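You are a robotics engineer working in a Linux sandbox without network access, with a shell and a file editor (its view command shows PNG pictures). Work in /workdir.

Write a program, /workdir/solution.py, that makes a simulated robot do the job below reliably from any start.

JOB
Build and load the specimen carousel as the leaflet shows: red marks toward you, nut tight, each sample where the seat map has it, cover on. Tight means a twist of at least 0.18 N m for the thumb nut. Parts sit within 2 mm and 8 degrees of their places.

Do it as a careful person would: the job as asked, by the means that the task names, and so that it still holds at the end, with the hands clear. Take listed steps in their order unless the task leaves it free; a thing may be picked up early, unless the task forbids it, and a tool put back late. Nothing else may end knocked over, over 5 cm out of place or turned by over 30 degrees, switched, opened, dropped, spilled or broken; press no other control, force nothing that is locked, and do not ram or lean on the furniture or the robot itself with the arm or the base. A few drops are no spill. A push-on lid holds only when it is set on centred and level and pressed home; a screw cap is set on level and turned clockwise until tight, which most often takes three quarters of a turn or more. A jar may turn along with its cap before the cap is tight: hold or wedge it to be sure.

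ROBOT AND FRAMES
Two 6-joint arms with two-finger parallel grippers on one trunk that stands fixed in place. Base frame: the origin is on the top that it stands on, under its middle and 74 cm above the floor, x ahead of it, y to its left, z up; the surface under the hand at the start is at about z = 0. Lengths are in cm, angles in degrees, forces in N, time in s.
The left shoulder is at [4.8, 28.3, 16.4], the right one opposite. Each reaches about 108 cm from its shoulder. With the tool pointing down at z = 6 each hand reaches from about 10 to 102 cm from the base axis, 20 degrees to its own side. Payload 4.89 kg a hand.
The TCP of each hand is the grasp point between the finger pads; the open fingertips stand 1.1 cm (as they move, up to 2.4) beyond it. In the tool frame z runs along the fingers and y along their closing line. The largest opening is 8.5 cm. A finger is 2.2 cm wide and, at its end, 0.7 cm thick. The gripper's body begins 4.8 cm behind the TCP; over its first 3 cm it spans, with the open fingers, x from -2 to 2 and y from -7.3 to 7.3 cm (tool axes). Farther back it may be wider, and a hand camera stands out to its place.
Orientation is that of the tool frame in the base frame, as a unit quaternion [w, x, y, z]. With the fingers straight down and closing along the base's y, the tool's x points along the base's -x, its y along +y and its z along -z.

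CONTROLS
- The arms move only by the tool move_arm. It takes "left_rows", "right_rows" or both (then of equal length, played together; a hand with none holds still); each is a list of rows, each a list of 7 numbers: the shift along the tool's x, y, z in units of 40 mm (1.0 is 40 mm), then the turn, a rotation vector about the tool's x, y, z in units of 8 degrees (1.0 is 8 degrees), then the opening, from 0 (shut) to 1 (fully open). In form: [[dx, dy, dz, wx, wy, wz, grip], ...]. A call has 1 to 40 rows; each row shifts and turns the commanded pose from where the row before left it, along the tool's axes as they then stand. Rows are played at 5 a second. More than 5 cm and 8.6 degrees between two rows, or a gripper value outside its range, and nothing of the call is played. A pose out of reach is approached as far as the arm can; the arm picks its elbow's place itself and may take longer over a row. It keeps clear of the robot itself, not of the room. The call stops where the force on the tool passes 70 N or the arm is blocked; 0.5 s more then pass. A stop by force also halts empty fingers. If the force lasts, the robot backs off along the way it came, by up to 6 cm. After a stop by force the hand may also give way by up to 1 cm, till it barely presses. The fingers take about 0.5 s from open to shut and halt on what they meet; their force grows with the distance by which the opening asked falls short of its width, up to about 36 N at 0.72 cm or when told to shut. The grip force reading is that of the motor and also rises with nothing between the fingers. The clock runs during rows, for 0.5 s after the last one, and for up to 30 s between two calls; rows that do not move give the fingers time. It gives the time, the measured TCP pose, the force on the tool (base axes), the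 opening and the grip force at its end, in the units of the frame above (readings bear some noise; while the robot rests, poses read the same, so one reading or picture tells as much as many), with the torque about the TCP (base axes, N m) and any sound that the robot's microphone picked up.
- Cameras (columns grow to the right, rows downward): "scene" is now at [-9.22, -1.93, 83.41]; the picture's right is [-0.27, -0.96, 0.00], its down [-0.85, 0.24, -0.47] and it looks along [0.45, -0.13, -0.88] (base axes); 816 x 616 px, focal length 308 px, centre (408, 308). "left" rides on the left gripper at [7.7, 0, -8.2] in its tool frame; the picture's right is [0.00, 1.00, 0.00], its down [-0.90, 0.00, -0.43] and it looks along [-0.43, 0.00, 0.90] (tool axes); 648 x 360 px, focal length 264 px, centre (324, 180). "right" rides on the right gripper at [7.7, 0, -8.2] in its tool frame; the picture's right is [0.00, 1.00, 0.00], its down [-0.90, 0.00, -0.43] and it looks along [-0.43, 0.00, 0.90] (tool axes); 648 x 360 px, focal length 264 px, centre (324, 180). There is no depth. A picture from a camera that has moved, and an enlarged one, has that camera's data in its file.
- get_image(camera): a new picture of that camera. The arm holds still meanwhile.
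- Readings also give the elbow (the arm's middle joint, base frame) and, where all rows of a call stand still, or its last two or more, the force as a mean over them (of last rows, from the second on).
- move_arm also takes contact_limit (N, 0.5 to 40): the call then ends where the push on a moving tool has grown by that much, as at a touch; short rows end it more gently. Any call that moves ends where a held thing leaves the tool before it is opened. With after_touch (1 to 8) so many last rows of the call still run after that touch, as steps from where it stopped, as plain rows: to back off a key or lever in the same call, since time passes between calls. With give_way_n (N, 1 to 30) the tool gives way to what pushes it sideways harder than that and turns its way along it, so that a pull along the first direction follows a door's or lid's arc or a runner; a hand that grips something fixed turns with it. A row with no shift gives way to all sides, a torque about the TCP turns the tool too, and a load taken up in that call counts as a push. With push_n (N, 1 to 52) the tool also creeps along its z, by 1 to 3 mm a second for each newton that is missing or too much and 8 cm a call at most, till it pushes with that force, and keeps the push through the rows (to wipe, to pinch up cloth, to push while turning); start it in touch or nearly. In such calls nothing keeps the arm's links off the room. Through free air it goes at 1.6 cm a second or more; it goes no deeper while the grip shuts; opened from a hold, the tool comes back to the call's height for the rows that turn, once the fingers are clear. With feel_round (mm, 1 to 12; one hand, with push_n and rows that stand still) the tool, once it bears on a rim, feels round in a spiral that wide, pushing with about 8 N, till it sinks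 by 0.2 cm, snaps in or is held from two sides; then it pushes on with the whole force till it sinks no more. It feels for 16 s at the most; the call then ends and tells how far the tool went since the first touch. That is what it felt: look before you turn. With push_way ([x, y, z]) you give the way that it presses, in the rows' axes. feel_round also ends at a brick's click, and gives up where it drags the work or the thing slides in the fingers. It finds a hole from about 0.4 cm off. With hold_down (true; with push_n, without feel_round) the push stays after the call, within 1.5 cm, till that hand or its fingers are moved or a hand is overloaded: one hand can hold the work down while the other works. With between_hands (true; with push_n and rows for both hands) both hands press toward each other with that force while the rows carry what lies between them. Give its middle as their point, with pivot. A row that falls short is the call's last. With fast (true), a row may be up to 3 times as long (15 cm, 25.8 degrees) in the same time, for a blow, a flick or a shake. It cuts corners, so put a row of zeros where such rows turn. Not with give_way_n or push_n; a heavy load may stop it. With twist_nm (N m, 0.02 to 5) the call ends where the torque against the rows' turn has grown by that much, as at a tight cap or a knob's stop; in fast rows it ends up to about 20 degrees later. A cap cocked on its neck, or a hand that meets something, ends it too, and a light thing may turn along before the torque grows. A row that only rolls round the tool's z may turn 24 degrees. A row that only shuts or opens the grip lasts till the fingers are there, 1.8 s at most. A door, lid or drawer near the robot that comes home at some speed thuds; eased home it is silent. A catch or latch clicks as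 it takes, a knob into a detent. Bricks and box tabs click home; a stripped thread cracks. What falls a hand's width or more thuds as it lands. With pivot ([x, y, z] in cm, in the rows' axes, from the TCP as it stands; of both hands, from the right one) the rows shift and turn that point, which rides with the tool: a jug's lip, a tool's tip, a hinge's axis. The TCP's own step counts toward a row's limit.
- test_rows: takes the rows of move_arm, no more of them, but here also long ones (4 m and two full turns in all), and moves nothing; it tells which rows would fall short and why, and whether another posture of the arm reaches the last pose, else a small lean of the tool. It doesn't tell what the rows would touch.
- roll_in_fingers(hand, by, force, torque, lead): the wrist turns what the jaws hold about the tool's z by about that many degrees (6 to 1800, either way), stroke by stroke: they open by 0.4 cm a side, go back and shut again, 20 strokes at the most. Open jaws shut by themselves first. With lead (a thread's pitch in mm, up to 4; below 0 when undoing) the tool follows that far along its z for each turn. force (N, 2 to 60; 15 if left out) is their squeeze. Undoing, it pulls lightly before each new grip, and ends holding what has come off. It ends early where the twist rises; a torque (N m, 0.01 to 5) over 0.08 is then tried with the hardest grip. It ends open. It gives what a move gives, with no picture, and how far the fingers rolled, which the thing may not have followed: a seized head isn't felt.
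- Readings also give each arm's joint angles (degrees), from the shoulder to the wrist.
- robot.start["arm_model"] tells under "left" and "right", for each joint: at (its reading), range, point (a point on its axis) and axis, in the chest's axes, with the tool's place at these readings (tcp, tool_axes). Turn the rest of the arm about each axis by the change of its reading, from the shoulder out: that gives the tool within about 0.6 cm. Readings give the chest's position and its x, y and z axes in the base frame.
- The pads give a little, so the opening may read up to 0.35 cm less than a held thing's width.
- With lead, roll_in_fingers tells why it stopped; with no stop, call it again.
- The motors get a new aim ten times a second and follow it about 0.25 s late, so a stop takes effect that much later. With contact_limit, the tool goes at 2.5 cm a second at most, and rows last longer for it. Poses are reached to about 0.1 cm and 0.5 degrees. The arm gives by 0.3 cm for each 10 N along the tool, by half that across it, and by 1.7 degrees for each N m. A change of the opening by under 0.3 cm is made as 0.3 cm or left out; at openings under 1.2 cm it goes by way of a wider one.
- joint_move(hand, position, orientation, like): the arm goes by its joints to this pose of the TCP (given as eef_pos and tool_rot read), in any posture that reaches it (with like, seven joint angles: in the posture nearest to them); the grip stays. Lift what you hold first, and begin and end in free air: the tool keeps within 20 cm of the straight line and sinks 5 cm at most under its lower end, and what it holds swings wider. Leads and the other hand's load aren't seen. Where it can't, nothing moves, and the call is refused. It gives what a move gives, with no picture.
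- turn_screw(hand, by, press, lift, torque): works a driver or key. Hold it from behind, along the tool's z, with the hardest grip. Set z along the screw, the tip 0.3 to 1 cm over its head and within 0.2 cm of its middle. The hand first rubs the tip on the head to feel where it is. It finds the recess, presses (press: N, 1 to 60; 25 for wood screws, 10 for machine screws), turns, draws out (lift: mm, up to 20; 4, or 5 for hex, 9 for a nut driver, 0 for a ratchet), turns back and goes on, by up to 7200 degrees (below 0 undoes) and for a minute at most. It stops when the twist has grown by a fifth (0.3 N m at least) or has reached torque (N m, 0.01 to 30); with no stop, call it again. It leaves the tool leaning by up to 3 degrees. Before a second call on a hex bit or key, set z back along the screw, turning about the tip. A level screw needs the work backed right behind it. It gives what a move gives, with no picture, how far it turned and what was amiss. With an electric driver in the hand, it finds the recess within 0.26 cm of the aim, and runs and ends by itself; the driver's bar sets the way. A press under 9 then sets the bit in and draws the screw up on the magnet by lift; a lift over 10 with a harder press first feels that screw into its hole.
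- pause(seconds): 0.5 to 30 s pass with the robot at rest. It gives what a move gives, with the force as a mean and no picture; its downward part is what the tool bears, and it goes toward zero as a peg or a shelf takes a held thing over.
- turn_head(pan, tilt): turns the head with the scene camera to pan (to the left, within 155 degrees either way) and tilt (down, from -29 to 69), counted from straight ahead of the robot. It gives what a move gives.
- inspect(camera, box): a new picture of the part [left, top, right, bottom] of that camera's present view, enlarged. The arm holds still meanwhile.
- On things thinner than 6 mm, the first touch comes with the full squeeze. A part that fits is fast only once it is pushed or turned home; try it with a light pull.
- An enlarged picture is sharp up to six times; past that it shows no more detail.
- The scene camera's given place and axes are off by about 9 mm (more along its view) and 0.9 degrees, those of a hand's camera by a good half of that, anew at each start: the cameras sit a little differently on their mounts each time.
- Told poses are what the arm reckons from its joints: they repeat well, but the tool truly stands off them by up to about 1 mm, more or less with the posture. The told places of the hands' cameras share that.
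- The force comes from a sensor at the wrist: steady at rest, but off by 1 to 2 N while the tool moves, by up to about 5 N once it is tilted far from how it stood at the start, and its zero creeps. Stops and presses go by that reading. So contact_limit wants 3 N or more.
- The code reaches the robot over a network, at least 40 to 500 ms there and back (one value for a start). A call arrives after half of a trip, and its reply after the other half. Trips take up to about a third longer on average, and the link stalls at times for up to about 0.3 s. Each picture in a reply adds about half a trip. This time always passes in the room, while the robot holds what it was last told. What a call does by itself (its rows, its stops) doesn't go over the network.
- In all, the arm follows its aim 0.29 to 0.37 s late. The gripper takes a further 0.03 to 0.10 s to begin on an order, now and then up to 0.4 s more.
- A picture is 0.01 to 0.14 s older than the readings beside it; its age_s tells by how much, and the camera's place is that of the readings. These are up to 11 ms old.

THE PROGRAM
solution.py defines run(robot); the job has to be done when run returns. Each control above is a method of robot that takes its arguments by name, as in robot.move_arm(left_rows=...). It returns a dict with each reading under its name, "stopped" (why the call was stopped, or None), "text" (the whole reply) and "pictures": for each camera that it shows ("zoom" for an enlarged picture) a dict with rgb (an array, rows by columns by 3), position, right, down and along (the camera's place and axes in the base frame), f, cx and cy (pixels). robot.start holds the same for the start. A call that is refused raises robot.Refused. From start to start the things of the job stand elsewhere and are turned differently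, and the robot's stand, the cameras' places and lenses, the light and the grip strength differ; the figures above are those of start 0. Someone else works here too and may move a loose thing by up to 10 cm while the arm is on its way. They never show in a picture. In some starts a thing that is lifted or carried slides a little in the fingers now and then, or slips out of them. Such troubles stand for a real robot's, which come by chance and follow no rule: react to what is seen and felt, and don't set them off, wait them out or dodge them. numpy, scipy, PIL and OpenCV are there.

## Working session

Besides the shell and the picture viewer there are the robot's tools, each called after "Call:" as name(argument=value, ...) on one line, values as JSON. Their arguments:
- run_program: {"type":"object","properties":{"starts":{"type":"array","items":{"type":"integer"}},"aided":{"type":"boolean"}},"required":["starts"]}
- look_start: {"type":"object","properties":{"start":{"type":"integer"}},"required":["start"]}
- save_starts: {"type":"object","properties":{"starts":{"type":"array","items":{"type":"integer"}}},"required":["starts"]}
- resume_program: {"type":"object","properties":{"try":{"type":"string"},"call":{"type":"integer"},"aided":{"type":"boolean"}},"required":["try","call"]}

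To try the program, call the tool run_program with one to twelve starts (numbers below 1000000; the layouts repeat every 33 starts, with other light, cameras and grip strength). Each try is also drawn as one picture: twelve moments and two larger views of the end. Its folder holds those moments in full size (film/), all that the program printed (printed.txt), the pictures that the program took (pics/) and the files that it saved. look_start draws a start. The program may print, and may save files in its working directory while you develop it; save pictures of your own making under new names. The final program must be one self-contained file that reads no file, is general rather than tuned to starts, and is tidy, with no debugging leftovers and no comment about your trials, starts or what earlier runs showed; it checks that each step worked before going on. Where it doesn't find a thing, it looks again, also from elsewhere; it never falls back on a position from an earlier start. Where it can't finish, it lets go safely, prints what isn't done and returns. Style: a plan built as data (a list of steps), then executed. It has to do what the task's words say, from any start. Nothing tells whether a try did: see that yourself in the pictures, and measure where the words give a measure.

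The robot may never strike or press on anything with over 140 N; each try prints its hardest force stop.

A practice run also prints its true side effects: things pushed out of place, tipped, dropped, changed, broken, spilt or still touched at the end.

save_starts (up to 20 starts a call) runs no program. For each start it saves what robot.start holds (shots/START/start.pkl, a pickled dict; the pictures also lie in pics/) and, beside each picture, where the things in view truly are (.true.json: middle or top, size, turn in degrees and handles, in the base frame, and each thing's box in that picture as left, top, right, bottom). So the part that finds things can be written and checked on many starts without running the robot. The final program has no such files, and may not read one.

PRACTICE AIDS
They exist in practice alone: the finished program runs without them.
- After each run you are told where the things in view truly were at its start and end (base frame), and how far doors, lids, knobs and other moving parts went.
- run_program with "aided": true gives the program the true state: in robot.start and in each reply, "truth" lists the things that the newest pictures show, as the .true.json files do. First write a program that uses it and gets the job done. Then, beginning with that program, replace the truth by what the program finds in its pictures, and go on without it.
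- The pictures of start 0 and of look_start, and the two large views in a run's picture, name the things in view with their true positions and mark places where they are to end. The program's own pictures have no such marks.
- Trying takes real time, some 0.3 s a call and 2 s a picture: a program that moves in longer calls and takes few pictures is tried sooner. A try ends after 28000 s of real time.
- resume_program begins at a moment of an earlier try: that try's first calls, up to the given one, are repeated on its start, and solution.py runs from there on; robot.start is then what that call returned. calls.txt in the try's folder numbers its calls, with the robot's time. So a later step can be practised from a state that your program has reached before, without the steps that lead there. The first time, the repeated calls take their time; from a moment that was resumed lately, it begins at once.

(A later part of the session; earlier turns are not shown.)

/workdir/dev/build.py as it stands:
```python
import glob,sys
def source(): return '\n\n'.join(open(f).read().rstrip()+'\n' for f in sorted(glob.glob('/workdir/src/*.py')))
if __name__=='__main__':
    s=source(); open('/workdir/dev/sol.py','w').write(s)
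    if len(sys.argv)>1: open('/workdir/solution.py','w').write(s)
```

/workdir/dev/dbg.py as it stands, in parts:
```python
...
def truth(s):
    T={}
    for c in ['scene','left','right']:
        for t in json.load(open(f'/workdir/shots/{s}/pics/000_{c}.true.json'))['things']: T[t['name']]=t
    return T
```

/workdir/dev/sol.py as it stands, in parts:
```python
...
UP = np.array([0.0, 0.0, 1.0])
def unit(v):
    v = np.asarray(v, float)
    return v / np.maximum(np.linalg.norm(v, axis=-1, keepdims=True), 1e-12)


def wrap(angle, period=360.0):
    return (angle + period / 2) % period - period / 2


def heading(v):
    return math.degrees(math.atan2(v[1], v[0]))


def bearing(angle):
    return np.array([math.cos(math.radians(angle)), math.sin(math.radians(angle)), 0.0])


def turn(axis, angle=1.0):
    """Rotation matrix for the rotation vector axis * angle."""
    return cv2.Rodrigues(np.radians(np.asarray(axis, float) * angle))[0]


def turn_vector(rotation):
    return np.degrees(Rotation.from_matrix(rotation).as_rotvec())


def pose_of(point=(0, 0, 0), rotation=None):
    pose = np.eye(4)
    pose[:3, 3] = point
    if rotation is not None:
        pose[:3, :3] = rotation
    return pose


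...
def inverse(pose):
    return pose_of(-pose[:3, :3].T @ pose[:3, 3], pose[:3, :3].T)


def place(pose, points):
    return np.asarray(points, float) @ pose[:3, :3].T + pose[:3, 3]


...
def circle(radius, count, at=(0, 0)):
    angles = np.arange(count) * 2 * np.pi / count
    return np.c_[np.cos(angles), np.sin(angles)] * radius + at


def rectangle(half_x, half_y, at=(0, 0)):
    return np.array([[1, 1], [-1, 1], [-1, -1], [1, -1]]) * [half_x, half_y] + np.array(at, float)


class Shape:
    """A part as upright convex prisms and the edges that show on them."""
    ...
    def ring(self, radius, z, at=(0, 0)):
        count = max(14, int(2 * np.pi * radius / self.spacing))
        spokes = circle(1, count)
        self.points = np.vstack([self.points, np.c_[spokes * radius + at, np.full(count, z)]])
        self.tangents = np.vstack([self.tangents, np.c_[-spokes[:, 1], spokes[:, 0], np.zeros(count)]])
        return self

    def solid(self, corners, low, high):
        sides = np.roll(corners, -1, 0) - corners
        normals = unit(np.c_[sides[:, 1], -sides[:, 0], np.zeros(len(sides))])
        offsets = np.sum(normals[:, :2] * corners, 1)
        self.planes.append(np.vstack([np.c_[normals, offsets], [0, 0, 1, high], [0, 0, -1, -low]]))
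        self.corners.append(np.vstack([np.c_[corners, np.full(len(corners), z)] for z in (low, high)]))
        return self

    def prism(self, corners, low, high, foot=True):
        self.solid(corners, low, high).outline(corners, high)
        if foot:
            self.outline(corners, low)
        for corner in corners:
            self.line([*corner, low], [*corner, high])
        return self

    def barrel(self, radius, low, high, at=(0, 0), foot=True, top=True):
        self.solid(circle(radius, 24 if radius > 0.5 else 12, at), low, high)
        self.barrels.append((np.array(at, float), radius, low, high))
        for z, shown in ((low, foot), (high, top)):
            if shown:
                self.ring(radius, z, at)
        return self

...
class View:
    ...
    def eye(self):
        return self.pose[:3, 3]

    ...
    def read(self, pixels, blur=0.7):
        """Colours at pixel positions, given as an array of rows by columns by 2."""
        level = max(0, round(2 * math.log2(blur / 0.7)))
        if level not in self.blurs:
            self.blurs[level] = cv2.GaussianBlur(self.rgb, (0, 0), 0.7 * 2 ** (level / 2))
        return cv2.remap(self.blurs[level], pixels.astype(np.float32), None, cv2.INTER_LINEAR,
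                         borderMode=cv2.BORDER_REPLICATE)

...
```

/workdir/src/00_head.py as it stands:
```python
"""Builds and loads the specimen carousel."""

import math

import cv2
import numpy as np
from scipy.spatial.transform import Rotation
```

View /workdir/start0/pics/000_scene.png

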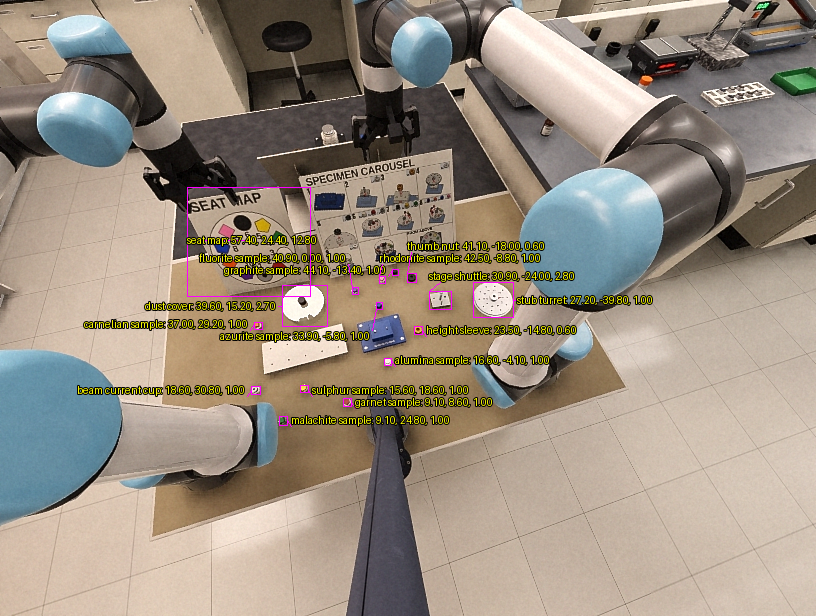

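```bash
cd /workdir; ls runs; ls runs/004_start0 runs/005_start0 runs/007_start0 runs/009_start0 | tr '\n' ' '; cat runs/007_start0/pics/*.json | head -c 600; echo; python3 - <<'E'
import pickle,json
s=pickle.load(open('/workdir/shots/0/start.pkl','rb'))
print({k:(v if k not in('pictures','text','arm_model') else '...') for k,v in s.items()})
print(s['arm_model']['right'])
print(open('/workdir/shots/0/pics/000_scene.true.json').read()[:3000])
E
```

```text
002_start1
004_start0
005_start0
006_start0
007_start0
008_start0
009_start0
010_start0
runs/004_start0: calls.txt film film.png leaf.json leaf.png leaf0.json leaf0.png leaf1.json leaf1.png leaf2.json leaf2.png leaf3.json leaf3.png leaf4.json leaf4.png leaf5.json leaf5.png pics printed.txt shuttle.json shuttle.png solution.py turret.json turret.png  runs/005_start0: azurite.json azurite.png calls.txt carn.json carn.png cover.json cover.png cover2.json cover2.png film film.png graphite.json graphite.png leaf.json leaf.png leaf00.json leaf00.png leaf01.json leaf01.png leaf02.json leaf02.png leaf03.json leaf03.png leaf10.json leaf10.png leaf11.json leaf11.png leaf12.json leaf12.png leaf13.json leaf13.png leaf20.json leaf20.png leaf21.json leaf21.png leaf22.json leaf22.png leaf23.json leaf23.png nut.json nut.png pics printed.txt shuttle.json shuttle.png sleeve.json sleeve.png sleeve2.json sleeve2.png solution.py stand.json stand.png stand2.json stand2.png turret.json turret.png  runs/007_start0: alumina_right_0.json alumina_right_0.png alumina_right_1.json alumina_right_1.png alumina_right_2.json alumina_right_2.png alumina_right_3.json alumina_right_3.png alumina_right_4.json alumina_right_4.png alumina_right_5.json alumina_right_5.png alumina_right_6.json alumina_right_6.png azurite_right_0.json azurite_right_0.png azurite_right_1.json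 azurite_right_1.png azurite_right_2.json azurite_right_2.png azurite_right_3.json azurite_right_3.png azurite_right_4.json azurite_right_4.png azurite_right_5.json azurite_right_5.png azurite_right_6.json azurite_right_6.png beam_left_0.json beam_left_0.png beam_left_1.json beam_left_1.png beam_left_2.json beam_left_2.png block_left_0.json block_left_0.png block_left_1.json block_left_1.png block_left_2.json block_left_2.png block_left_3.json block_left_3.png calls.txt dust_left_0.json dust_left_0.png dust_left_1.json dust_left_1.png dust_left_2.json dust_left_2.png dust_left_3.json dust_left_3.png film film.png fluorite_right_0.json fluorite_right_0.png fluorite_right_1.json fluorite_right_1.png fluorite_right_2.json fluorite_right_2.png fluorite_right_3.json fluorite_right_3.png garnet_left_0.json garnet_left_0.png garnet_left_1.json garnet_left_1.png garnet_left_2.json garnet_left_2.png graphite_right_0.json graphite_right_0.png graphite_right_1.json graphite_right_1.png graphite_right_2.json graphite_right_2.png graphite_right_3.json graphite_right_3.png height_right_0.json height_right_0.png height_right_1.json height_right_1.png height_right_2.json height_right_2.png height_right_3.json height_right_3.png height_right_4.json height_right_4.png height_right_5.json height_right_5.png height_right_6.json height_right_6.png malachite_left_0.json malachite_left_0.png malachite_left_1.json malachite_left_1.png malachite_left_2.json malachite_left_2.png pics printed.txt rhodonite_right_0.json rhodonite_right_0.png rhodonite_right_1.json rhodonite_right_1.png rhodonite_right_2.json rhodonite_right_2.png rhodonite_right_3.json rhodonite_right_3.png solution.py stage_right_0.json stage_right_0.png stage_right_1.json stage_right_1.png stage_right_2.json stage_right_2.png stage_right_3.json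 stage_right_3.png stand_left_0.json stand_left_0.png stand_left_1.json stand_left_1.png stand_left_2.json stand_left_2.png stand_left_3.json stand_left_3.png stand_left_4.json stand_left_4.png stand_right_0.json stand_right_0.png stand_right_1.json stand_right_1.png stand_right_2.json stand_right_2.png stand_right_3.json stand_right_3.png stand_right_4.json stand_right_4.png stand_right_5.json stand_right_5.png stand_right_6.json stand_right_6.png stub_right_0.json stub_right_0.png stub_right_1.json stub_right_1.png stub_right_2.json stub_right_2.png stub_right_3.json stub_right_3.png sulphur_left_0.json sulphur_left_0.png sulphur_left_1.json sulphur_left_1.png sulphur_left_2.json sulphur_left_2.png thumb_right_0.json thumb_right_0.png thumb_right_1.json thumb_right_1.png thumb_right_2.json thumb_right_2.png thumb_right_3.json thumb_right_3.png  runs/009_start0: a.json a.png b.json b.png c.json c.png calls.txt d.json d.png e.json e.png f.json f.png film film.png g.json g.png h.json h.png pics printed.txt solution.py {"position": [42.61, 24.53, 42.15], "right": [0.0005, 1.0, -0.0008], "down": [0.9023, -0.0001, 0.4313], "along": [0.4313, -0.0011, -0.9023], "f": 264.4, "cx": 324.0, "cy": 180.0, "age_s": 0.02}{"position": [46.2, -15.28, 43.5], "right": [0.0002, 1.0, 0.0006], "down": [0.9022, -0.0004, 0.4312], "along": [0.4312, 0.0004, -0.9022], "f": 264.4, "cx": 324.0, "cy": 180.0, "age_s": 0.04}{"position": [-9.22, -1.93, 83.41], "right": [-0.2738, -0.9618, 0.0], "down": [-0.8482, 0.2414, -0.4714], "along": [0.4534, -0.1291, -0.8819], "f": 307.6, "cx": 408.0, "cy": 308.0, "age_s": 0.026}{"position": [16.84, 
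{'stopped': None, 'text': '...', 'time_s': 0.0, 'left_eef_pos': [50.43, 24.56, 33.97], 'left_tool_rot': [0.0, 0.001, 1.0, -0.001], 'left_wrist_force': [0.0, 0.0, 0.0], 'left_ft_torque': [0.0, 0.0, 0.0], 'left_width': 8.53, 'left_finger_force': 0.0, 'left_joint angles': [5.1, -4.6, 0.0, 95.5, 90.9, 89.9, 5.0], 'left_elbow': [2.5, 41.58, 58.81], 'right_eef_pos': [53.99, -15.33, 35.32], 'right_tool_rot': [0.0, 0.0, 1.0, 0.0], 'right_wrist_force': [0.0, 0.0, 0.0], 'right_ft_torque': [0.0, 0.0, 0.0], 'right_width': 8.53, 'right_finger_force': 0.2, 'right_joint angles': [14.9, 5.4, 0.0, 83.4, 88.8, 90.0, 15.0], 'right_elbow': [9.69, -40.3, 58.7], 'chest position': [0.01, 0.0, 16.38], 'chest axes': [[1.0, 0.0, 0.0], [0.0, 1.0, 0.0], [0.0, 0.0, 1.0]], 'head pan, tilt': [-15.9, 61.9], 'pictures': '...', 'arm_model': '...'}
{'at': [14.93, 5.44, 0.0, 83.38, 88.83, 89.99, 14.95], 'range': [[-170.0, 170.0], [-95.0, 112.0], [0.0, 0.0], [2.0, 164.0], [-66.0, 273.0], [-170.0, 170.0], [-175.0, 175.0]], 'point': [[6.0, -42.0, 0.0], [2.44, -28.67, 0.0], [2.44, -28.67, 0.0], [9.71, -40.28, 42.31], [47.58, -30.19, 43.12], [44.31, -17.92, 43.12], [53.97, -15.34, 33.12]], 'axis': [[0.0, 0.0, 1.0], [-0.2577, 0.9662, 0.0], [0.0, 0.0, 0.0], [-0.2577, 0.9662, 0.0], [0.2577, -0.9662, 0.0], [-0.9662, -0.2577, -0.0002], [0.0001, 0.0003, -1.0]], 'slides': [False, False, False, False, False, False, False], 'tcp': [53.98, -15.33, 18.92], 'tool_axes': [[-1.0, 0.0004, -0.0001], [0.0004, 1.0, 0.0003], [0.0001, 0.0003, -1.0]]}
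{"time_s": 0.0, "things": [{"name": "stage shuttle", "centre": [30.9, -24.0, 2.8], "size": [5.4, 4.6, 5.5], "yaw": 84.0, "tilt": 0, "foot_top_z": [0.0, 5.5], "box": [429, 291, 451, 309]}, {"name": "height sleeve", "centre": [23.5, -14.8, 0.6], "size": [2.2, 2.1, 1.2], "yaw": -154.0, "tilt": 0, "foot_top_z": [0.0, 1.2], "box": [414, 326, 422, 334]}, {"name": "stub turret", "centre": [27.2, -39.8, 1.0], "size": [12.1, 12.1, 2.0], "yaw": -11.0, "tilt": 0, "foot_top_z": [0.0, 2.0], "box": [473, 282, 513, 317]}, {"name": "beam current cup", "centre": [18.6, 30.8, 1.0], "size": [1.9, 1.9, 2.0], "yaw": 172.0, "tilt": 0, "foot_top_z": [0.0, 2.1], "box": [251, 386, 260, 394]}, {"name": "garnet sample", "centre": [9.1, 8.6, 1.0], "size": [1.9, 1.9, 2.0], "yaw": 59.0, "tilt": 0, "foot_top_z": [0.0, 2.1], "box": [343, 398, 351, 406]}, {"name": "alumina sample", "centre": [16.6, -4.1, 1.0], "size": [1.9, 1.9, 2.0], "yaw": 29.0, "tilt": 0, "foot_top_z": [0.0, 2.1], "box": [384, 358, 391, 365]}, {"name": "malachite sample", "centre": [9.1, 24.8, 1.0], "size": [1.9, 1.9, 2.0], "yaw": 47.0, "tilt": 0, "foot_top_z": [0.0, 2.1], "box": [279, 416, 287, 425]}, {"name": "sulphur sample", "centre": [15.6, 18.6, 1.0], "size": [1.9, 1.9, 2.0], "yaw": 151.0, "tilt": 0, "foot_top_z": [0.0, 2.1], "box": [300, 385, 308, 392]}, {"name": "graphite sample", "centre": [44.1, -13.4, 1.0], "size": [1.9, 1.9, 2.0], "yaw": -17.0, "tilt": 0, "foot_top_z": [0.0, 2.1], "box": [392, 269, 398, 275]}, {"name": "rhodonite sample", "centre": [42.5, -8.8, 1.0], "size": [1.9, 1.9, 2.0], "yaw": -91.0, "tilt": 0, "foot_top_z": [0.0, 2.1], "box": [379, 276, 385, 283]}, {"name": "azurite sample", "centre": [33.9, -5.8, 1.0], "size": [1.9, 1.9, 2.0], "yaw": -110.0, "tilt": 0, "foot_top_z": [0.0, 2.1], "box": [376, 302, 382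, 309]}, {"name": "carnelian sample", "centre": [37.0, 29.2, 1.0], "size": [1.9, 1.9, 2.0], "yaw": -49.0, "tilt": 0, "foot_top_z": [0.0, 2.1], "box": [254, 322, 262, 329]}, {"name": "fluorite sample", "centre": [40.9, 0.0, 1.0], "size": [1.9, 1.9, 2.0], "yaw": 97.0, "tilt": 0, "foot_top_z": [0.0, 2.1], "box": [352, 287, 358, 294]}, {"name": "dust cover", "centre": [39.6, 15.2, 2.7], "size": [12.0, 12.0, 5.4], "yaw": -87.0, "tilt": 0, "foot_top_z": [0.0, 5.4], "box": [282, 285, 327, 326]}, {"name": "thumb nut", "centre": [41.1, -18.0, 0.6], "size": [2.6, 2.5, 1.2], "yaw": 47.0, "tilt": 0, "foot_top_z": [0.0, 1.2], "box": [407, 273, 416, 282]}, {"name": "seat map", "centre": [57.4, 24.4, 12.8], "size": [24.0, 16.4, 25.7], "yaw": -93.0, "tilt": 0, "foot_top_z": [0.0, 25.7], "box": [187, 187, 310, 296]}]}
```

```bash
cd /workdir; cat dev/mont.py; cd runs/005_start0; python3 ../../dev/mont.py /tmp/m0.png 3 0.8 1 leaf00.png leaf01.png leaf02.png leaf03.png leaf10.png leaf11.png leaf12.png leaf13.png leaf20.png leaf21.png leaf22.png leaf23.png; cd ../007_start0;  python3 ../../dev/mont.py /tmp/m1.png 3 0.8 1 stand_right_1.png stage_right_1.png stub_right_1.png height_right_1.png thumb_right_1.png dust_left_1.png azurite_right_1.png beam_left_1.png graphite_right_1.png alumina_right_1.png garnet_left_1.png rhodonite_right_1.png
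```

```text
#!/usr/bin/env python3
"""mont.py out cols scale flip files..."""
import sys,cv2,numpy as np
out,cols,scale,flip=sys.argv[1],int(sys.argv[2]),float(sys.argv[3]),int(sys.argv[4])
ims=[]
for f in sys.argv[5:]:
    im=cv2.imread(f)
    if im is None: print('missing',f); continue
    if flip: im=im[::-1,::-1].copy()
    im=cv2.resize(im,None,fx=scale,fy=scale,interpolation=cv2.INTER_AREA if scale<1 else cv2.INTER_CUBIC)
    cv2.putText(im,f.split('/')[-1][:-4],(3,12),0,0.4,(255,255,0),1); ims.append(im)
H=max(i.shape[0] for i in ims); W=max(i.shape[1] for i in ims)
rows=-(-len(ims)//cols); M=np.zeros((rows*H,cols*W,3),np.uint8)
for k,im in enumerate(ims): M[k//cols*H:k//cols*H+im.shape[0],k%cols*W:k%cols*W+im.shape[1]]=im
cv2.imwrite(out,M)
```

View /tmp/m0.png

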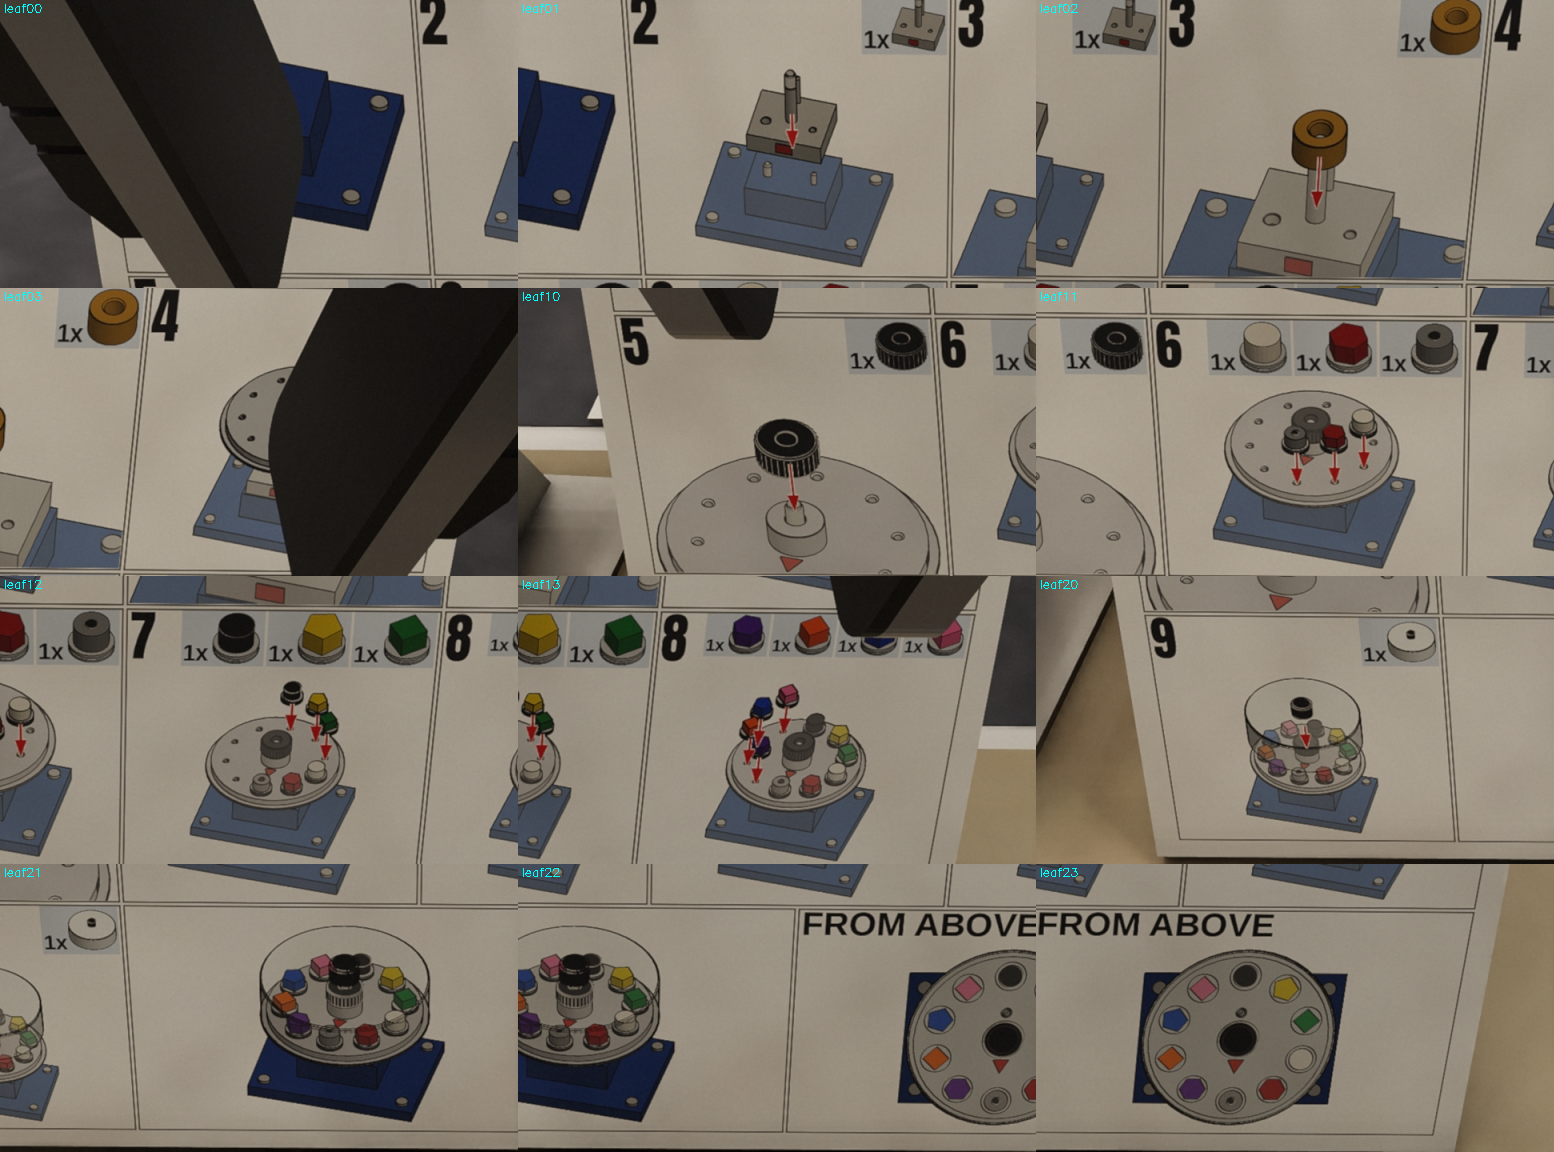

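View /tmp/m1.png

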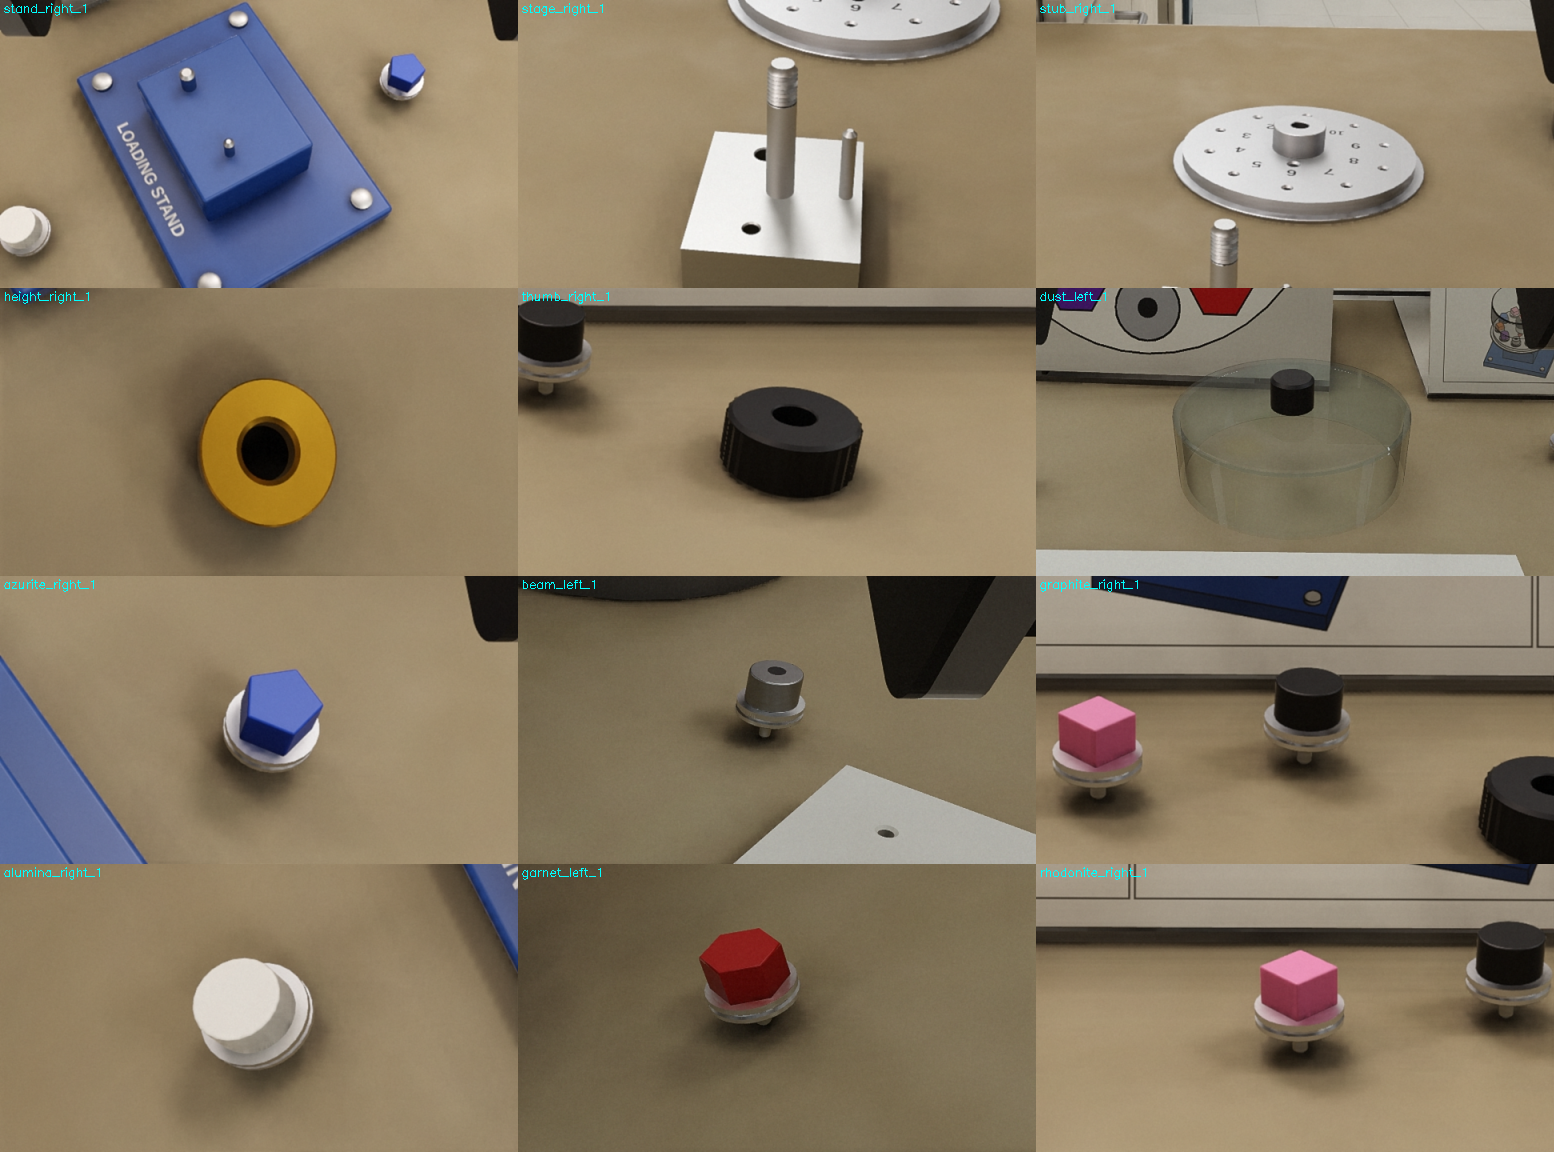

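```bash
cd /workdir/runs/009_start0; python3 ../../dev/mont.py /tmp/m0.png 2 1 1 a.png b.png c.png d.png e.png f.png; cd /workdir; cat > dev/t1.py <<'E'
from dbg import *
for s in range(33):
    st=pickle.load(open(f'/workdir/shots/{s}/start.pkl','rb')); T=truth(s)
    b=[(n[:4],t['centre'][:2],t['yaw']) for n,t in T.items() if n in('seat map',) or 'leaf' in n]
    p=st['pictures']['scene']
    print(s,np.round(st['left_eef_pos']).astype(int),np.round(st['right_eef_pos']).astype(int),st['arm_model']['right']['point'][0][:2],st['chest position'][2],st.get('head pan, tilt'),np.round(p['position']).astype(int),b)
E
python3 dev/t1.py
```

```text
0 [50 25 34] [ 54 -15  35] [6.0, -42.0] 16.38 [-15.9, 61.9] [-9 -2 83] [('seat', [57.4, 24.4], -93.0)]
1 [50 26 32] [ 59 -20  35] [6.0, -42.0] 16.43 None [-14  21 131] [('leaf', [57.4, -19.5], -90.0)]
2 [56  5 35] [ 51 -36  36] [6.0, -42.0] 16.41 None [  3  -8 112] [('seat', [58.5, 17.7], -89.0)]
3 [60 21 32] [ 66 -30  29] [6.0, -42.0] 16.4 None [117 -54  91] [('leaf', [45.1, 16.5], 92.0)]
4 [54 58 31] [47  1 25] [6.0, -42.0] 16.4 None [  1 -13 115] [('leaf', [78.6, 5.5], 90.0), ('seat', [55.6, 33.2], -76.0)]
5 [55 36 28] [ 54 -16  27] [6.0, -42.0] 16.4 None [  0   9 110] [('leaf', [57.4, -19.5], -90.0)]
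6 [47 51 31] [38  6 32] [6.0, -42.0] 16.4 None [-27  25 147] [('leaf', [56.2, -11.7], -89.0), ('seat', [58.5, 27.8], -91.0)]
7 [45 61 36] [47  7 26] [6.0, -42.0] 16.4 [8.3, 65.0] [-9  1 83] [('seat', [58.0, 21.3], -93.0), ('leaf', [56.0, -15.0], -91.0)]
8 [49 44 30] [55 -9 27] [6.0, -42.0] 16.4 None [ -5   4 115] [('leaf', [57.7, -13.9], -90.0), ('seat', [57.0, 27.7], -98.0)]
9 [61 30 34] [ 55 -29  32] [6.0, -42.0] 16.38 None [  1  -1 113] [('seat', [57.0, 25.6], -89.0)]
10 [50 44 33] [55 -9 27] [6.0, -42.0] 16.41 [1.3, 61.6] [-9  0 83] [('leaf', [78.6, -4.5], 90.0), ('seat', [57.4, 21.5], -90.0)]
11 [64 34 33] [ 54 -15  26] [6.0, -42.0] 16.42 [5.8, 61.1] [-9  1 84] [('leaf', [57.4, -19.5], -90.0)]
12 [56  4 36] [ 55 -48  32] [6.0, -42.0] 16.41 None [ -9  -1 107] [('seat', [55.9, 21.0], -90.0)]
13 [57 23 31] [ 65 -28  27] [6.0, -42.0] 16.41 None [117  69  73] [('leaf', [43.5, 14.7], 88.0)]
14 [55 42 26] [47  0 26] [6.0, -42.0] 16.41 None [-12  28 109] [('seat', [53.2, 20.1], -89.0), ('leaf', [73.6, -9.5], 90.0)]
15 [54 28 26] [ 54 -14  28] [6.0, -42.0] 16.4 None [ -8 -12 104] [('seat', [57.7, 34.5], -90.0)]
16 [54 49 26] [47  6 27] [6.0, -42.0] 16.4 [-3.2, 70.4] [-10   0  82] [('leaf', [52.2, -12.6], -89.0)]
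17 [51 23 32] [ 54 -17  34] [6.0, -42.0] 16.4 None [-7 71 67] [('seat', [56.8, 26.4], -87.0), ('leaf', [78.6, 0.5], 90.0)]
18 [59 23 29] [ 53 -17  33] [6.0, -42.0] 16.41 None [ -4  -4 104] [('seat', [58.1, 20.1], -87.0)]
19 [52 58 25] [56 -2 30] [6.0, -42.0] 16.41 None [-12  11 114] [('leaf', [78.6, -4.5], 90.0), ('seat', [57.6, 22.5], -83.0)]
20 [60 28 33] [ 53 -17  26] [6.0, -42.0] 16.39 None [-10   3 108] [('leaf', [51.8, -18.5], -88.0)]
21 [45 40 34] [47  5 30] [6.0, -42.0] 16.41 None [-11   5 144] [('leaf', [57.4, -9.5], -90.0), ('seat', [56.3, 28.8], -90.0)]
22 [51 56 33] [56 -7 35] [6.0, -42.0] 16.4 None [ -1   5 120] [('leaf', [78.6, -4.5], 90.0), ('seat', [57.1, 21.3], -85.0)]
23 [56  5 31] [ 40 -46  29] [6.0, -42.0] 16.39 None [-10   7 104] [('seat', [58.7, 21.6], -90.0), ('leaf', [55.2, -22.3], -84.0)]
24 [57 24 25] [ 53 -17  35] [6.0, -42.0] 16.4 None [  2 -67  64] [('seat', [58.0, 21.4], -89.0), ('leaf', [57.4, -14.5], -90.0)]
25 [50 26 35] [ 61 -19  25] [6.0, -42.0] 16.41 None [ -8  -2 102] [('leaf', [73.6, -9.5], 90.0)]
26 [55 26 34] [ 57 -26  34] [6.0, -42.0] 16.4 None [-13 -13 138] [('leaf', [56.1, -20.6], -90.0), ('seat', [58.1, 21.1], -93.0)]
27 [64 44 33] [ 54 -16  35] [6.0, -42.0] 16.4 [-5.8, 67.2] [-10  -1  83] [('leaf', [57.4, -14.5], -90.0)]
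28 [54 15 31] [ 50 -26  27] [6.0, -42.0] 16.4 [-0.8, 68.4] [-10   0  83] [('leaf', [52.4, -19.5], -90.0)]
29 [49 28 34] [ 52 -21  25] [6.0, -42.0] 16.41 None [ -7  15 105] [('leaf', [52.4, -19.5], -90.0)]
30 [55 13 32] [ 65 -29  31] [6.0, -42.0] 16.38 [-16.1, 62.2] [-9 -2 83] [('seat', [52.3, 20.2], -92.0)]
31 [48 53 35] [47  1 30] [6.0, -42.0] 16.39 None [ -3   4 112] [('seat', [56.4, 17.3], -91.0), ('leaf', [54.4, -18.4], -89.0)]
32 [49 26 36] [ 55 -12  34] [6.0, -42.0] 16.39 None [  4  -8 105] [('leaf', [57.3, -15.7], -89.0)]
```

View /tmp/m0.png

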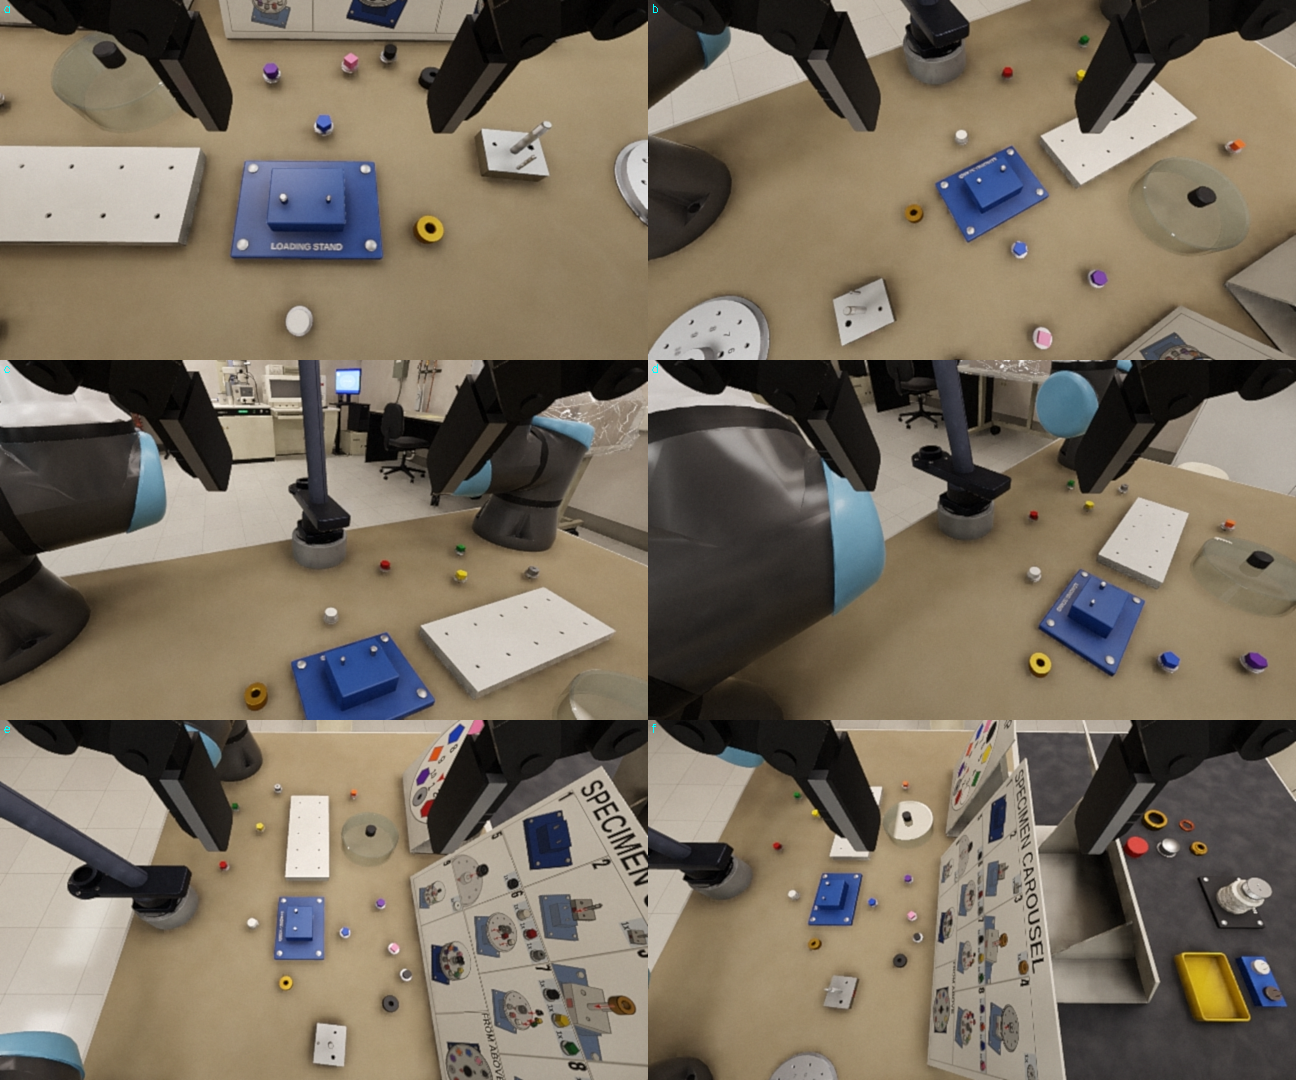

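```bash
cd /workdir; cat > src/20_shapes.py <<'E'
# ---------------------------------------------------------------- the parts
# Each part's frame has its origin under its middle and, once in place, x toward the back.

STAND_PLATE, STAND_TOP = 1.0, 3.5
SHUTTLE_TOP, POST_TOP, INDEX_AT = 1.4, 5.5, 1.82
SLEEVE_TOP, NUT_TOP = 1.2, 1.2
FLANGE_TOP, PLATE_TOP, HUB_TOP, SEAT_CIRCLE = 0.18, 0.8, 2.0, 4.38
PIN_TOP, DISC_TOP, SAMPLE_TOP, DISC_RADIUS = 0.82, 1.19, 2.06, 0.95
COVER_TOP, KNOB_TOP = 3.8, 5.4
RACK_TOP = 1.6
DOWELS = ((-0.6, 1.7), (-0.6, -1.7))


def stand_shape():
    shape = Shape(0.2).prism(rectangle(4.4, 6.05), 0, STAND_PLATE, foot=False)
    shape.prism(rectangle(2.33, 2.94), STAND_PLATE, STAND_TOP)
    for screw in rectangle(3.5, 5.16):
        shape.ring(0.44, 1.28, screw)
    for at, radius in zip(DOWELS, (0.3, 0.2)):
        shape.barrel(radius, STAND_TOP, 4.26, at, foot=False).ring(radius - 0.1, 4.38, at)
    return shape


def rack_shape():
    shape = Shape(0.3).prism(rectangle(4.4, 11.2), 0, RACK_TOP, foot=False)
    for x in (-2.3, 2.3):
        for y in range(-2, 3):
            shape.ring(0.17, RACK_TOP, (x, 4.5 * y))
    return shape


def shuttle_shape():
    shape = Shape(0.12).prism(rectangle(2.3, 2.7), 0, SHUTTLE_TOP, foot=False)
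    for at, radius in zip(DOWELS, (0.34, 0.24)):
        shape.ring(radius, SHUTTLE_TOP, at)
    shape.barrel(0.4, SHUTTLE_TOP, POST_TOP - 0.15, foot=False, top=False).ring(0.3, POST_TOP)
    shape.barrel(0.2, SHUTTLE_TOP, 3.58, (INDEX_AT, 0), foot=False, top=False)
    return shape.ring(0.08, 3.73, (INDEX_AT, 0))


def turret_shape():
    shape = Shape(0.2).barrel(6.03, 0, FLANGE_TOP, foot=False).barrel(5.67, FLANGE_TOP, PLATE_TOP)
    shape.barrel(1.21, PLATE_TOP, HUB_TOP).ring(0.42, HUB_TOP).ring(0.27, PLATE_TOP, (INDEX_AT, 0))
    for seat in circle(SEAT_CIRCLE, 10):
        shape.ring(0.2, PLATE_TOP, seat)
    return shape


def sleeve_shape():
    return Shape(0.08).barrel(1.07, 0, SLEEVE_TOP, foot=False).ring(0.51, SLEEVE_TOP)


def nut_shape():
    shape = Shape(0.08).barrel(1.33, 0, NUT_TOP - 0.1, foot=False, top=False)
    return shape.ring(1.22, NUT_TOP).ring(0.46, NUT_TOP)


def cover_shape():
    shape = Shape(0.15).barrel(1.07, COVER_TOP, KNOB_TOP - 0.15).ring(0.94, KNOB_TOP)
    return shape.ring(6.0, COVER_TOP).ring(6.0, 0)


def sample_shape(sides):
    shape = Shape(0.07).barrel(0.16, 0, PIN_TOP, top=False).barrel(DISC_RADIUS, PIN_TOP, DISC_TOP)
    if sides:
        return shape.prism(circle(0.82, sides) @ turn(UP, 90 * (sides == 6))[:2, :2], DISC_TOP, SAMPLE_TOP)
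    return shape.barrel(0.74, DISC_TOP, SAMPLE_TOP)
E
cat > src/40_arm.py <<'E'
# ---------------------------------------------------------------- the arms and the room round them
# The left arm is the mirror image of the right one. Joints: pan, lift, elbow and three of the wrist.

SHOULDER = np.array([6.0, -42.0, 16.4])
UPPER_ARM, FOREARM, WRIST_OFFSET, WRIST_LINK, HAND_LENGTH = 42.5, 39.2, 13.4, 10.0, 24.2
JOINT_LOW = np.array([-166, -90, 10, -60, 25, -170])
JOINT_HIGH = np.array([166, 105, 160, 265, 155, 170])
MIRROR = {"right": np.eye(4), "left": np.diag([1.0, -1.0, 1.0, 1.0])}
FULL_OPENING = 8.5


def tool_down(yaw, pitch=0.0):
    """Fingers down, the camera on the side opposite yaw; pitch swings the fingers toward yaw."""
    return turn(UP, yaw) @ turn([0, 1, 0], 180 - pitch)


def finger_length(opening):
    """How far the fingertips stand beyond the TCP."""
    return float(np.interp(opening, [1.3, 2.1, 3.0, 4.2, 6.0, 8.5], [2.45, 2.43, 2.36, 2.24, 1.88, 1.12]))


def joints_for(side, pose):
    """The joint angles that bring the tool to the pose, or None."""
    pose = MIRROR[side] @ pose @ MIRROR[side]
    along = pose[:3, 2]
    wrist = pose[:3, 3] - HAND_LENGTH * along - SHOULDER
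    radius = math.hypot(*wrist[:2])
    if radius < WRIST_OFFSET + 1:
        return None
    pan = wrap(heading(wrist) - math.degrees(math.asin(WRIST_OFFSET / radius)))
    out, across = bearing(pan), bearing(pan + 90)
    link = unit(np.cross(along, across))
    far, high = (wrist - WRIST_LINK * link) @ out, (wrist - WRIST_LINK * link)[2]
    bend = (far ** 2 + high ** 2 - UPPER_ARM ** 2 - FOREARM ** 2) / (2 * UPPER_ARM * FOREARM)
    if abs(bend) > 1:
        return None
    elbow = math.acos(bend)
    lift = math.atan2(far, high) - math.atan2(FOREARM * math.sin(elbow), UPPER_ARM + FOREARM * bend)
    nod = wrap(math.degrees(lift + elbow - math.atan2(link @ out, link[2]))) + 90
    swivel = math.acos(np.clip(along @ across, -1, 1))
    roll = math.atan2(-pose[:3, 0] @ np.cross(along, link), -pose[:3, 0] @ link)
    joints = np.array([pan, math.degrees(lift), math.degrees(elbow), nod, math.degrees(swivel), math.degrees(roll)])
    return joints if np.all((joints >= JOINT_LOW) & (joints <= JOINT_HIGH)) else None


def balls(start, end, radius, count):
    return np.c_[np.linspace(start, end, count), np.full(count, radius)]


def arm_at(side, joints):
    """The tool's pose, and balls (x, y, z, radius) that fill the upper arm, the forearm and the wrist."""
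    out, across = bearing(joints[0]), bearing(joints[0] + 90)
    lift, bend, nod, swivel, roll = np.radians(joints[1:])

    def leaning(angle):
        return math.sin(angle) * out + math.cos(angle) * UP

    elbow = SHOULDER + UPPER_ARM * leaning(lift)
    wrist = elbow + FOREARM * leaning(lift + bend)
    link = leaning(lift + bend - nod + math.pi / 2)
    knuckle = wrist + WRIST_OFFSET * across + WRIST_LINK * link
    along = math.cos(swivel) * across + math.sin(swivel) * np.cross(across, link)
    front = -math.cos(roll) * link - math.sin(roll) * np.cross(along, link)
    pose = pose_of(knuckle + HAND_LENGTH * along, np.c_[front, np.cross(along, front), along])
    upper = np.vstack([balls(SHOULDER - 14 * UP, SHOULDER, 7.0, 4), balls(SHOULDER, SHOULDER + 15 * across, 6.4, 4),
                       balls(SHOULDER + 13.8 * across, elbow + 13.8 * across, 5.2, 10),
                       balls(elbow + 15 * across, elbow, 6.2, 3)])
    fore = balls(elbow + 0.7 * across, wrist + 0.7 * across, 4.3, 11)
    inner = wrist + WRIST_OFFSET * across
    outer = np.vstack([balls(wrist - 2 * across, inner, 4.3, 4), balls(inner - 2 * link, knuckle, 4.3, 4),
                       balls(knuckle - 2 * along, knuckle + 10 * along, 4.3, 4)])
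    mirror = MIRROR[side]
    return mirror @ pose @ mirror, upper @ mirror, fore @ mirror, outer @ mirror


def hand_balls(opening):
    """Balls that fill the gripper and its camera, in the tool's frame."""
    tip, half = finger_length(opening), opening / 2
    finger = [[x, half + 0.35, tip - 0.36, 0.37] for x in (-0.75, -0.25, 0.25, 0.75)]
    finger += [[x, half + 0.66, tip - z, 0.7] for x in (-0.48, 0.48) for z in (1.4, 2.3, 3.2)]
    finger += [[0, half + 1.5, tip - 4.8, 1.5], [0, 3.6 + 0.5 * half, -4.6, 1.8], [0, 4.6 + 0.2 * half, -7, 2.1],
               [0, 2, -6.8, 2.2]]
    body = [[0, 0, -10, 4.1], [0, 0, -14, 4.3], [8, 0, -9.6, 2.4], [5, 0, -11.5, 2.3], [-4.3, 0, -10, 2.6]]
    return np.vstack([finger, finger @ MIRROR["left"], body])


def placed_balls(pose, local):
    return np.c_[place(pose, local[:, :3]), local[:, 3]]


def ball_gap(one, other):
    return float(np.min(cdist(one[:, :3], other[:, :3]) - one[:, 3:] - other[:, 3]))


class Solid:
    """An obstacle: a box about the pose, grown round its upright edges by radius."""

    def __init__(self, pose, half, radius=0.0):
        self.back, self.half, self.radius = inverse(pose), np.array(half, float), radius

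    @classmethod
    def standing(cls, pose, low, high, half=(0, 0), radius=0.0):
        return cls(pose @ pose_of(UP * (low + high) / 2), [*half, (high - low) / 2], radius)

    def distance(self, points):
        x, y, z = (np.abs(place(self.back, points)) - self.half).T
        flat = np.hypot(np.maximum(x, 0), np.maximum(y, 0)) + np.minimum(np.maximum(x, y), 0) - self.radius
        return np.hypot(np.maximum(flat, 0), np.maximum(z, 0)) + np.minimum(np.maximum(flat, z), 0)


def solid_gap(solids, spheres):
    return min((float(np.min(solid.distance(spheres[:, :3]) - spheres[:, 3])) for solid in solids), default=99.0)


TABLE = Solid.standing(np.eye(4), -20, 0, (200, 200))
MAST = [Solid.standing(np.eye(4), 0, 8, radius=4.9), Solid.standing(np.eye(4), 8, 11.6, (7.5, 2.0), 0.5),
        Solid.standing(pose_of([-1, 0, 10], turn([0, 1, 0], -13.3)), 0, 25, radius=2.2),
        Solid.standing(pose_of([-7.5, 0, 0]), 30, 72, (2, 0), 2.5), Solid.standing(pose_of([-10, 0, 0]), 70, 90, radius=9)]
E
sed -i 's/^from scipy.spatial.transform import Rotation/from scipy.spatial.distance import cdist\nfrom scipy.spatial.transform import Rotation/' src/00_head.py
cat > dev/t2.py <<'E'
from dbg import *
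e=[]
for s in range(40):
    st=pickle.load(open(f'/workdir/shots/{s}/start.pkl','rb'))
    for h in('left','right'):
        q=np.delete(st[h+'_joint angles'],2); P=pose_of(st[h+'_eef_pos'],Rotation.from_quat(np.roll(st[h+'_tool_rot'],-1)).as_matrix())
        F=arm_at(h,q)[0]; j=joints_for(h,P)
        e.append([*(F-P)[:3,3],np.linalg.norm(turn_vector(F[:3,:3].T@P[:3,:3])),np.abs(j-q).max()])
print(np.abs(e).max(0))
rng=np.random.default_rng(0); bad=0
for i in range(2000):
    q=rng.uniform(JOINT_LOW,JOINT_HIGH); F=arm_at('left',q)[0]; j=joints_for('left',F)
    if j is None or np.abs(j-q).max()>1e-3: bad+=1
print(bad)
print(tool_down(0),tool_down(0,20)[:,2])
E
python3 dev/t2.py; cd runs/005_start0; python3 - <<'E'
import cv2
im=cv2.imread('leaf23.png')[::-1,::-1][90:350,120:400]; cv2.imwrite('/tmp/m0.png',cv2.resize(im,None,fx=2.5,fy=2.5,interpolation=cv2.INTER_CUBIC))
E
```

```text
[0.083 0.066 0.099 0.197 0.13 ]
597
[[-1.  0.  0.]
 [ 0.  1.  0.]
 [-0.  0. -1.]] [ 0.342  0.    -0.94 ]
```

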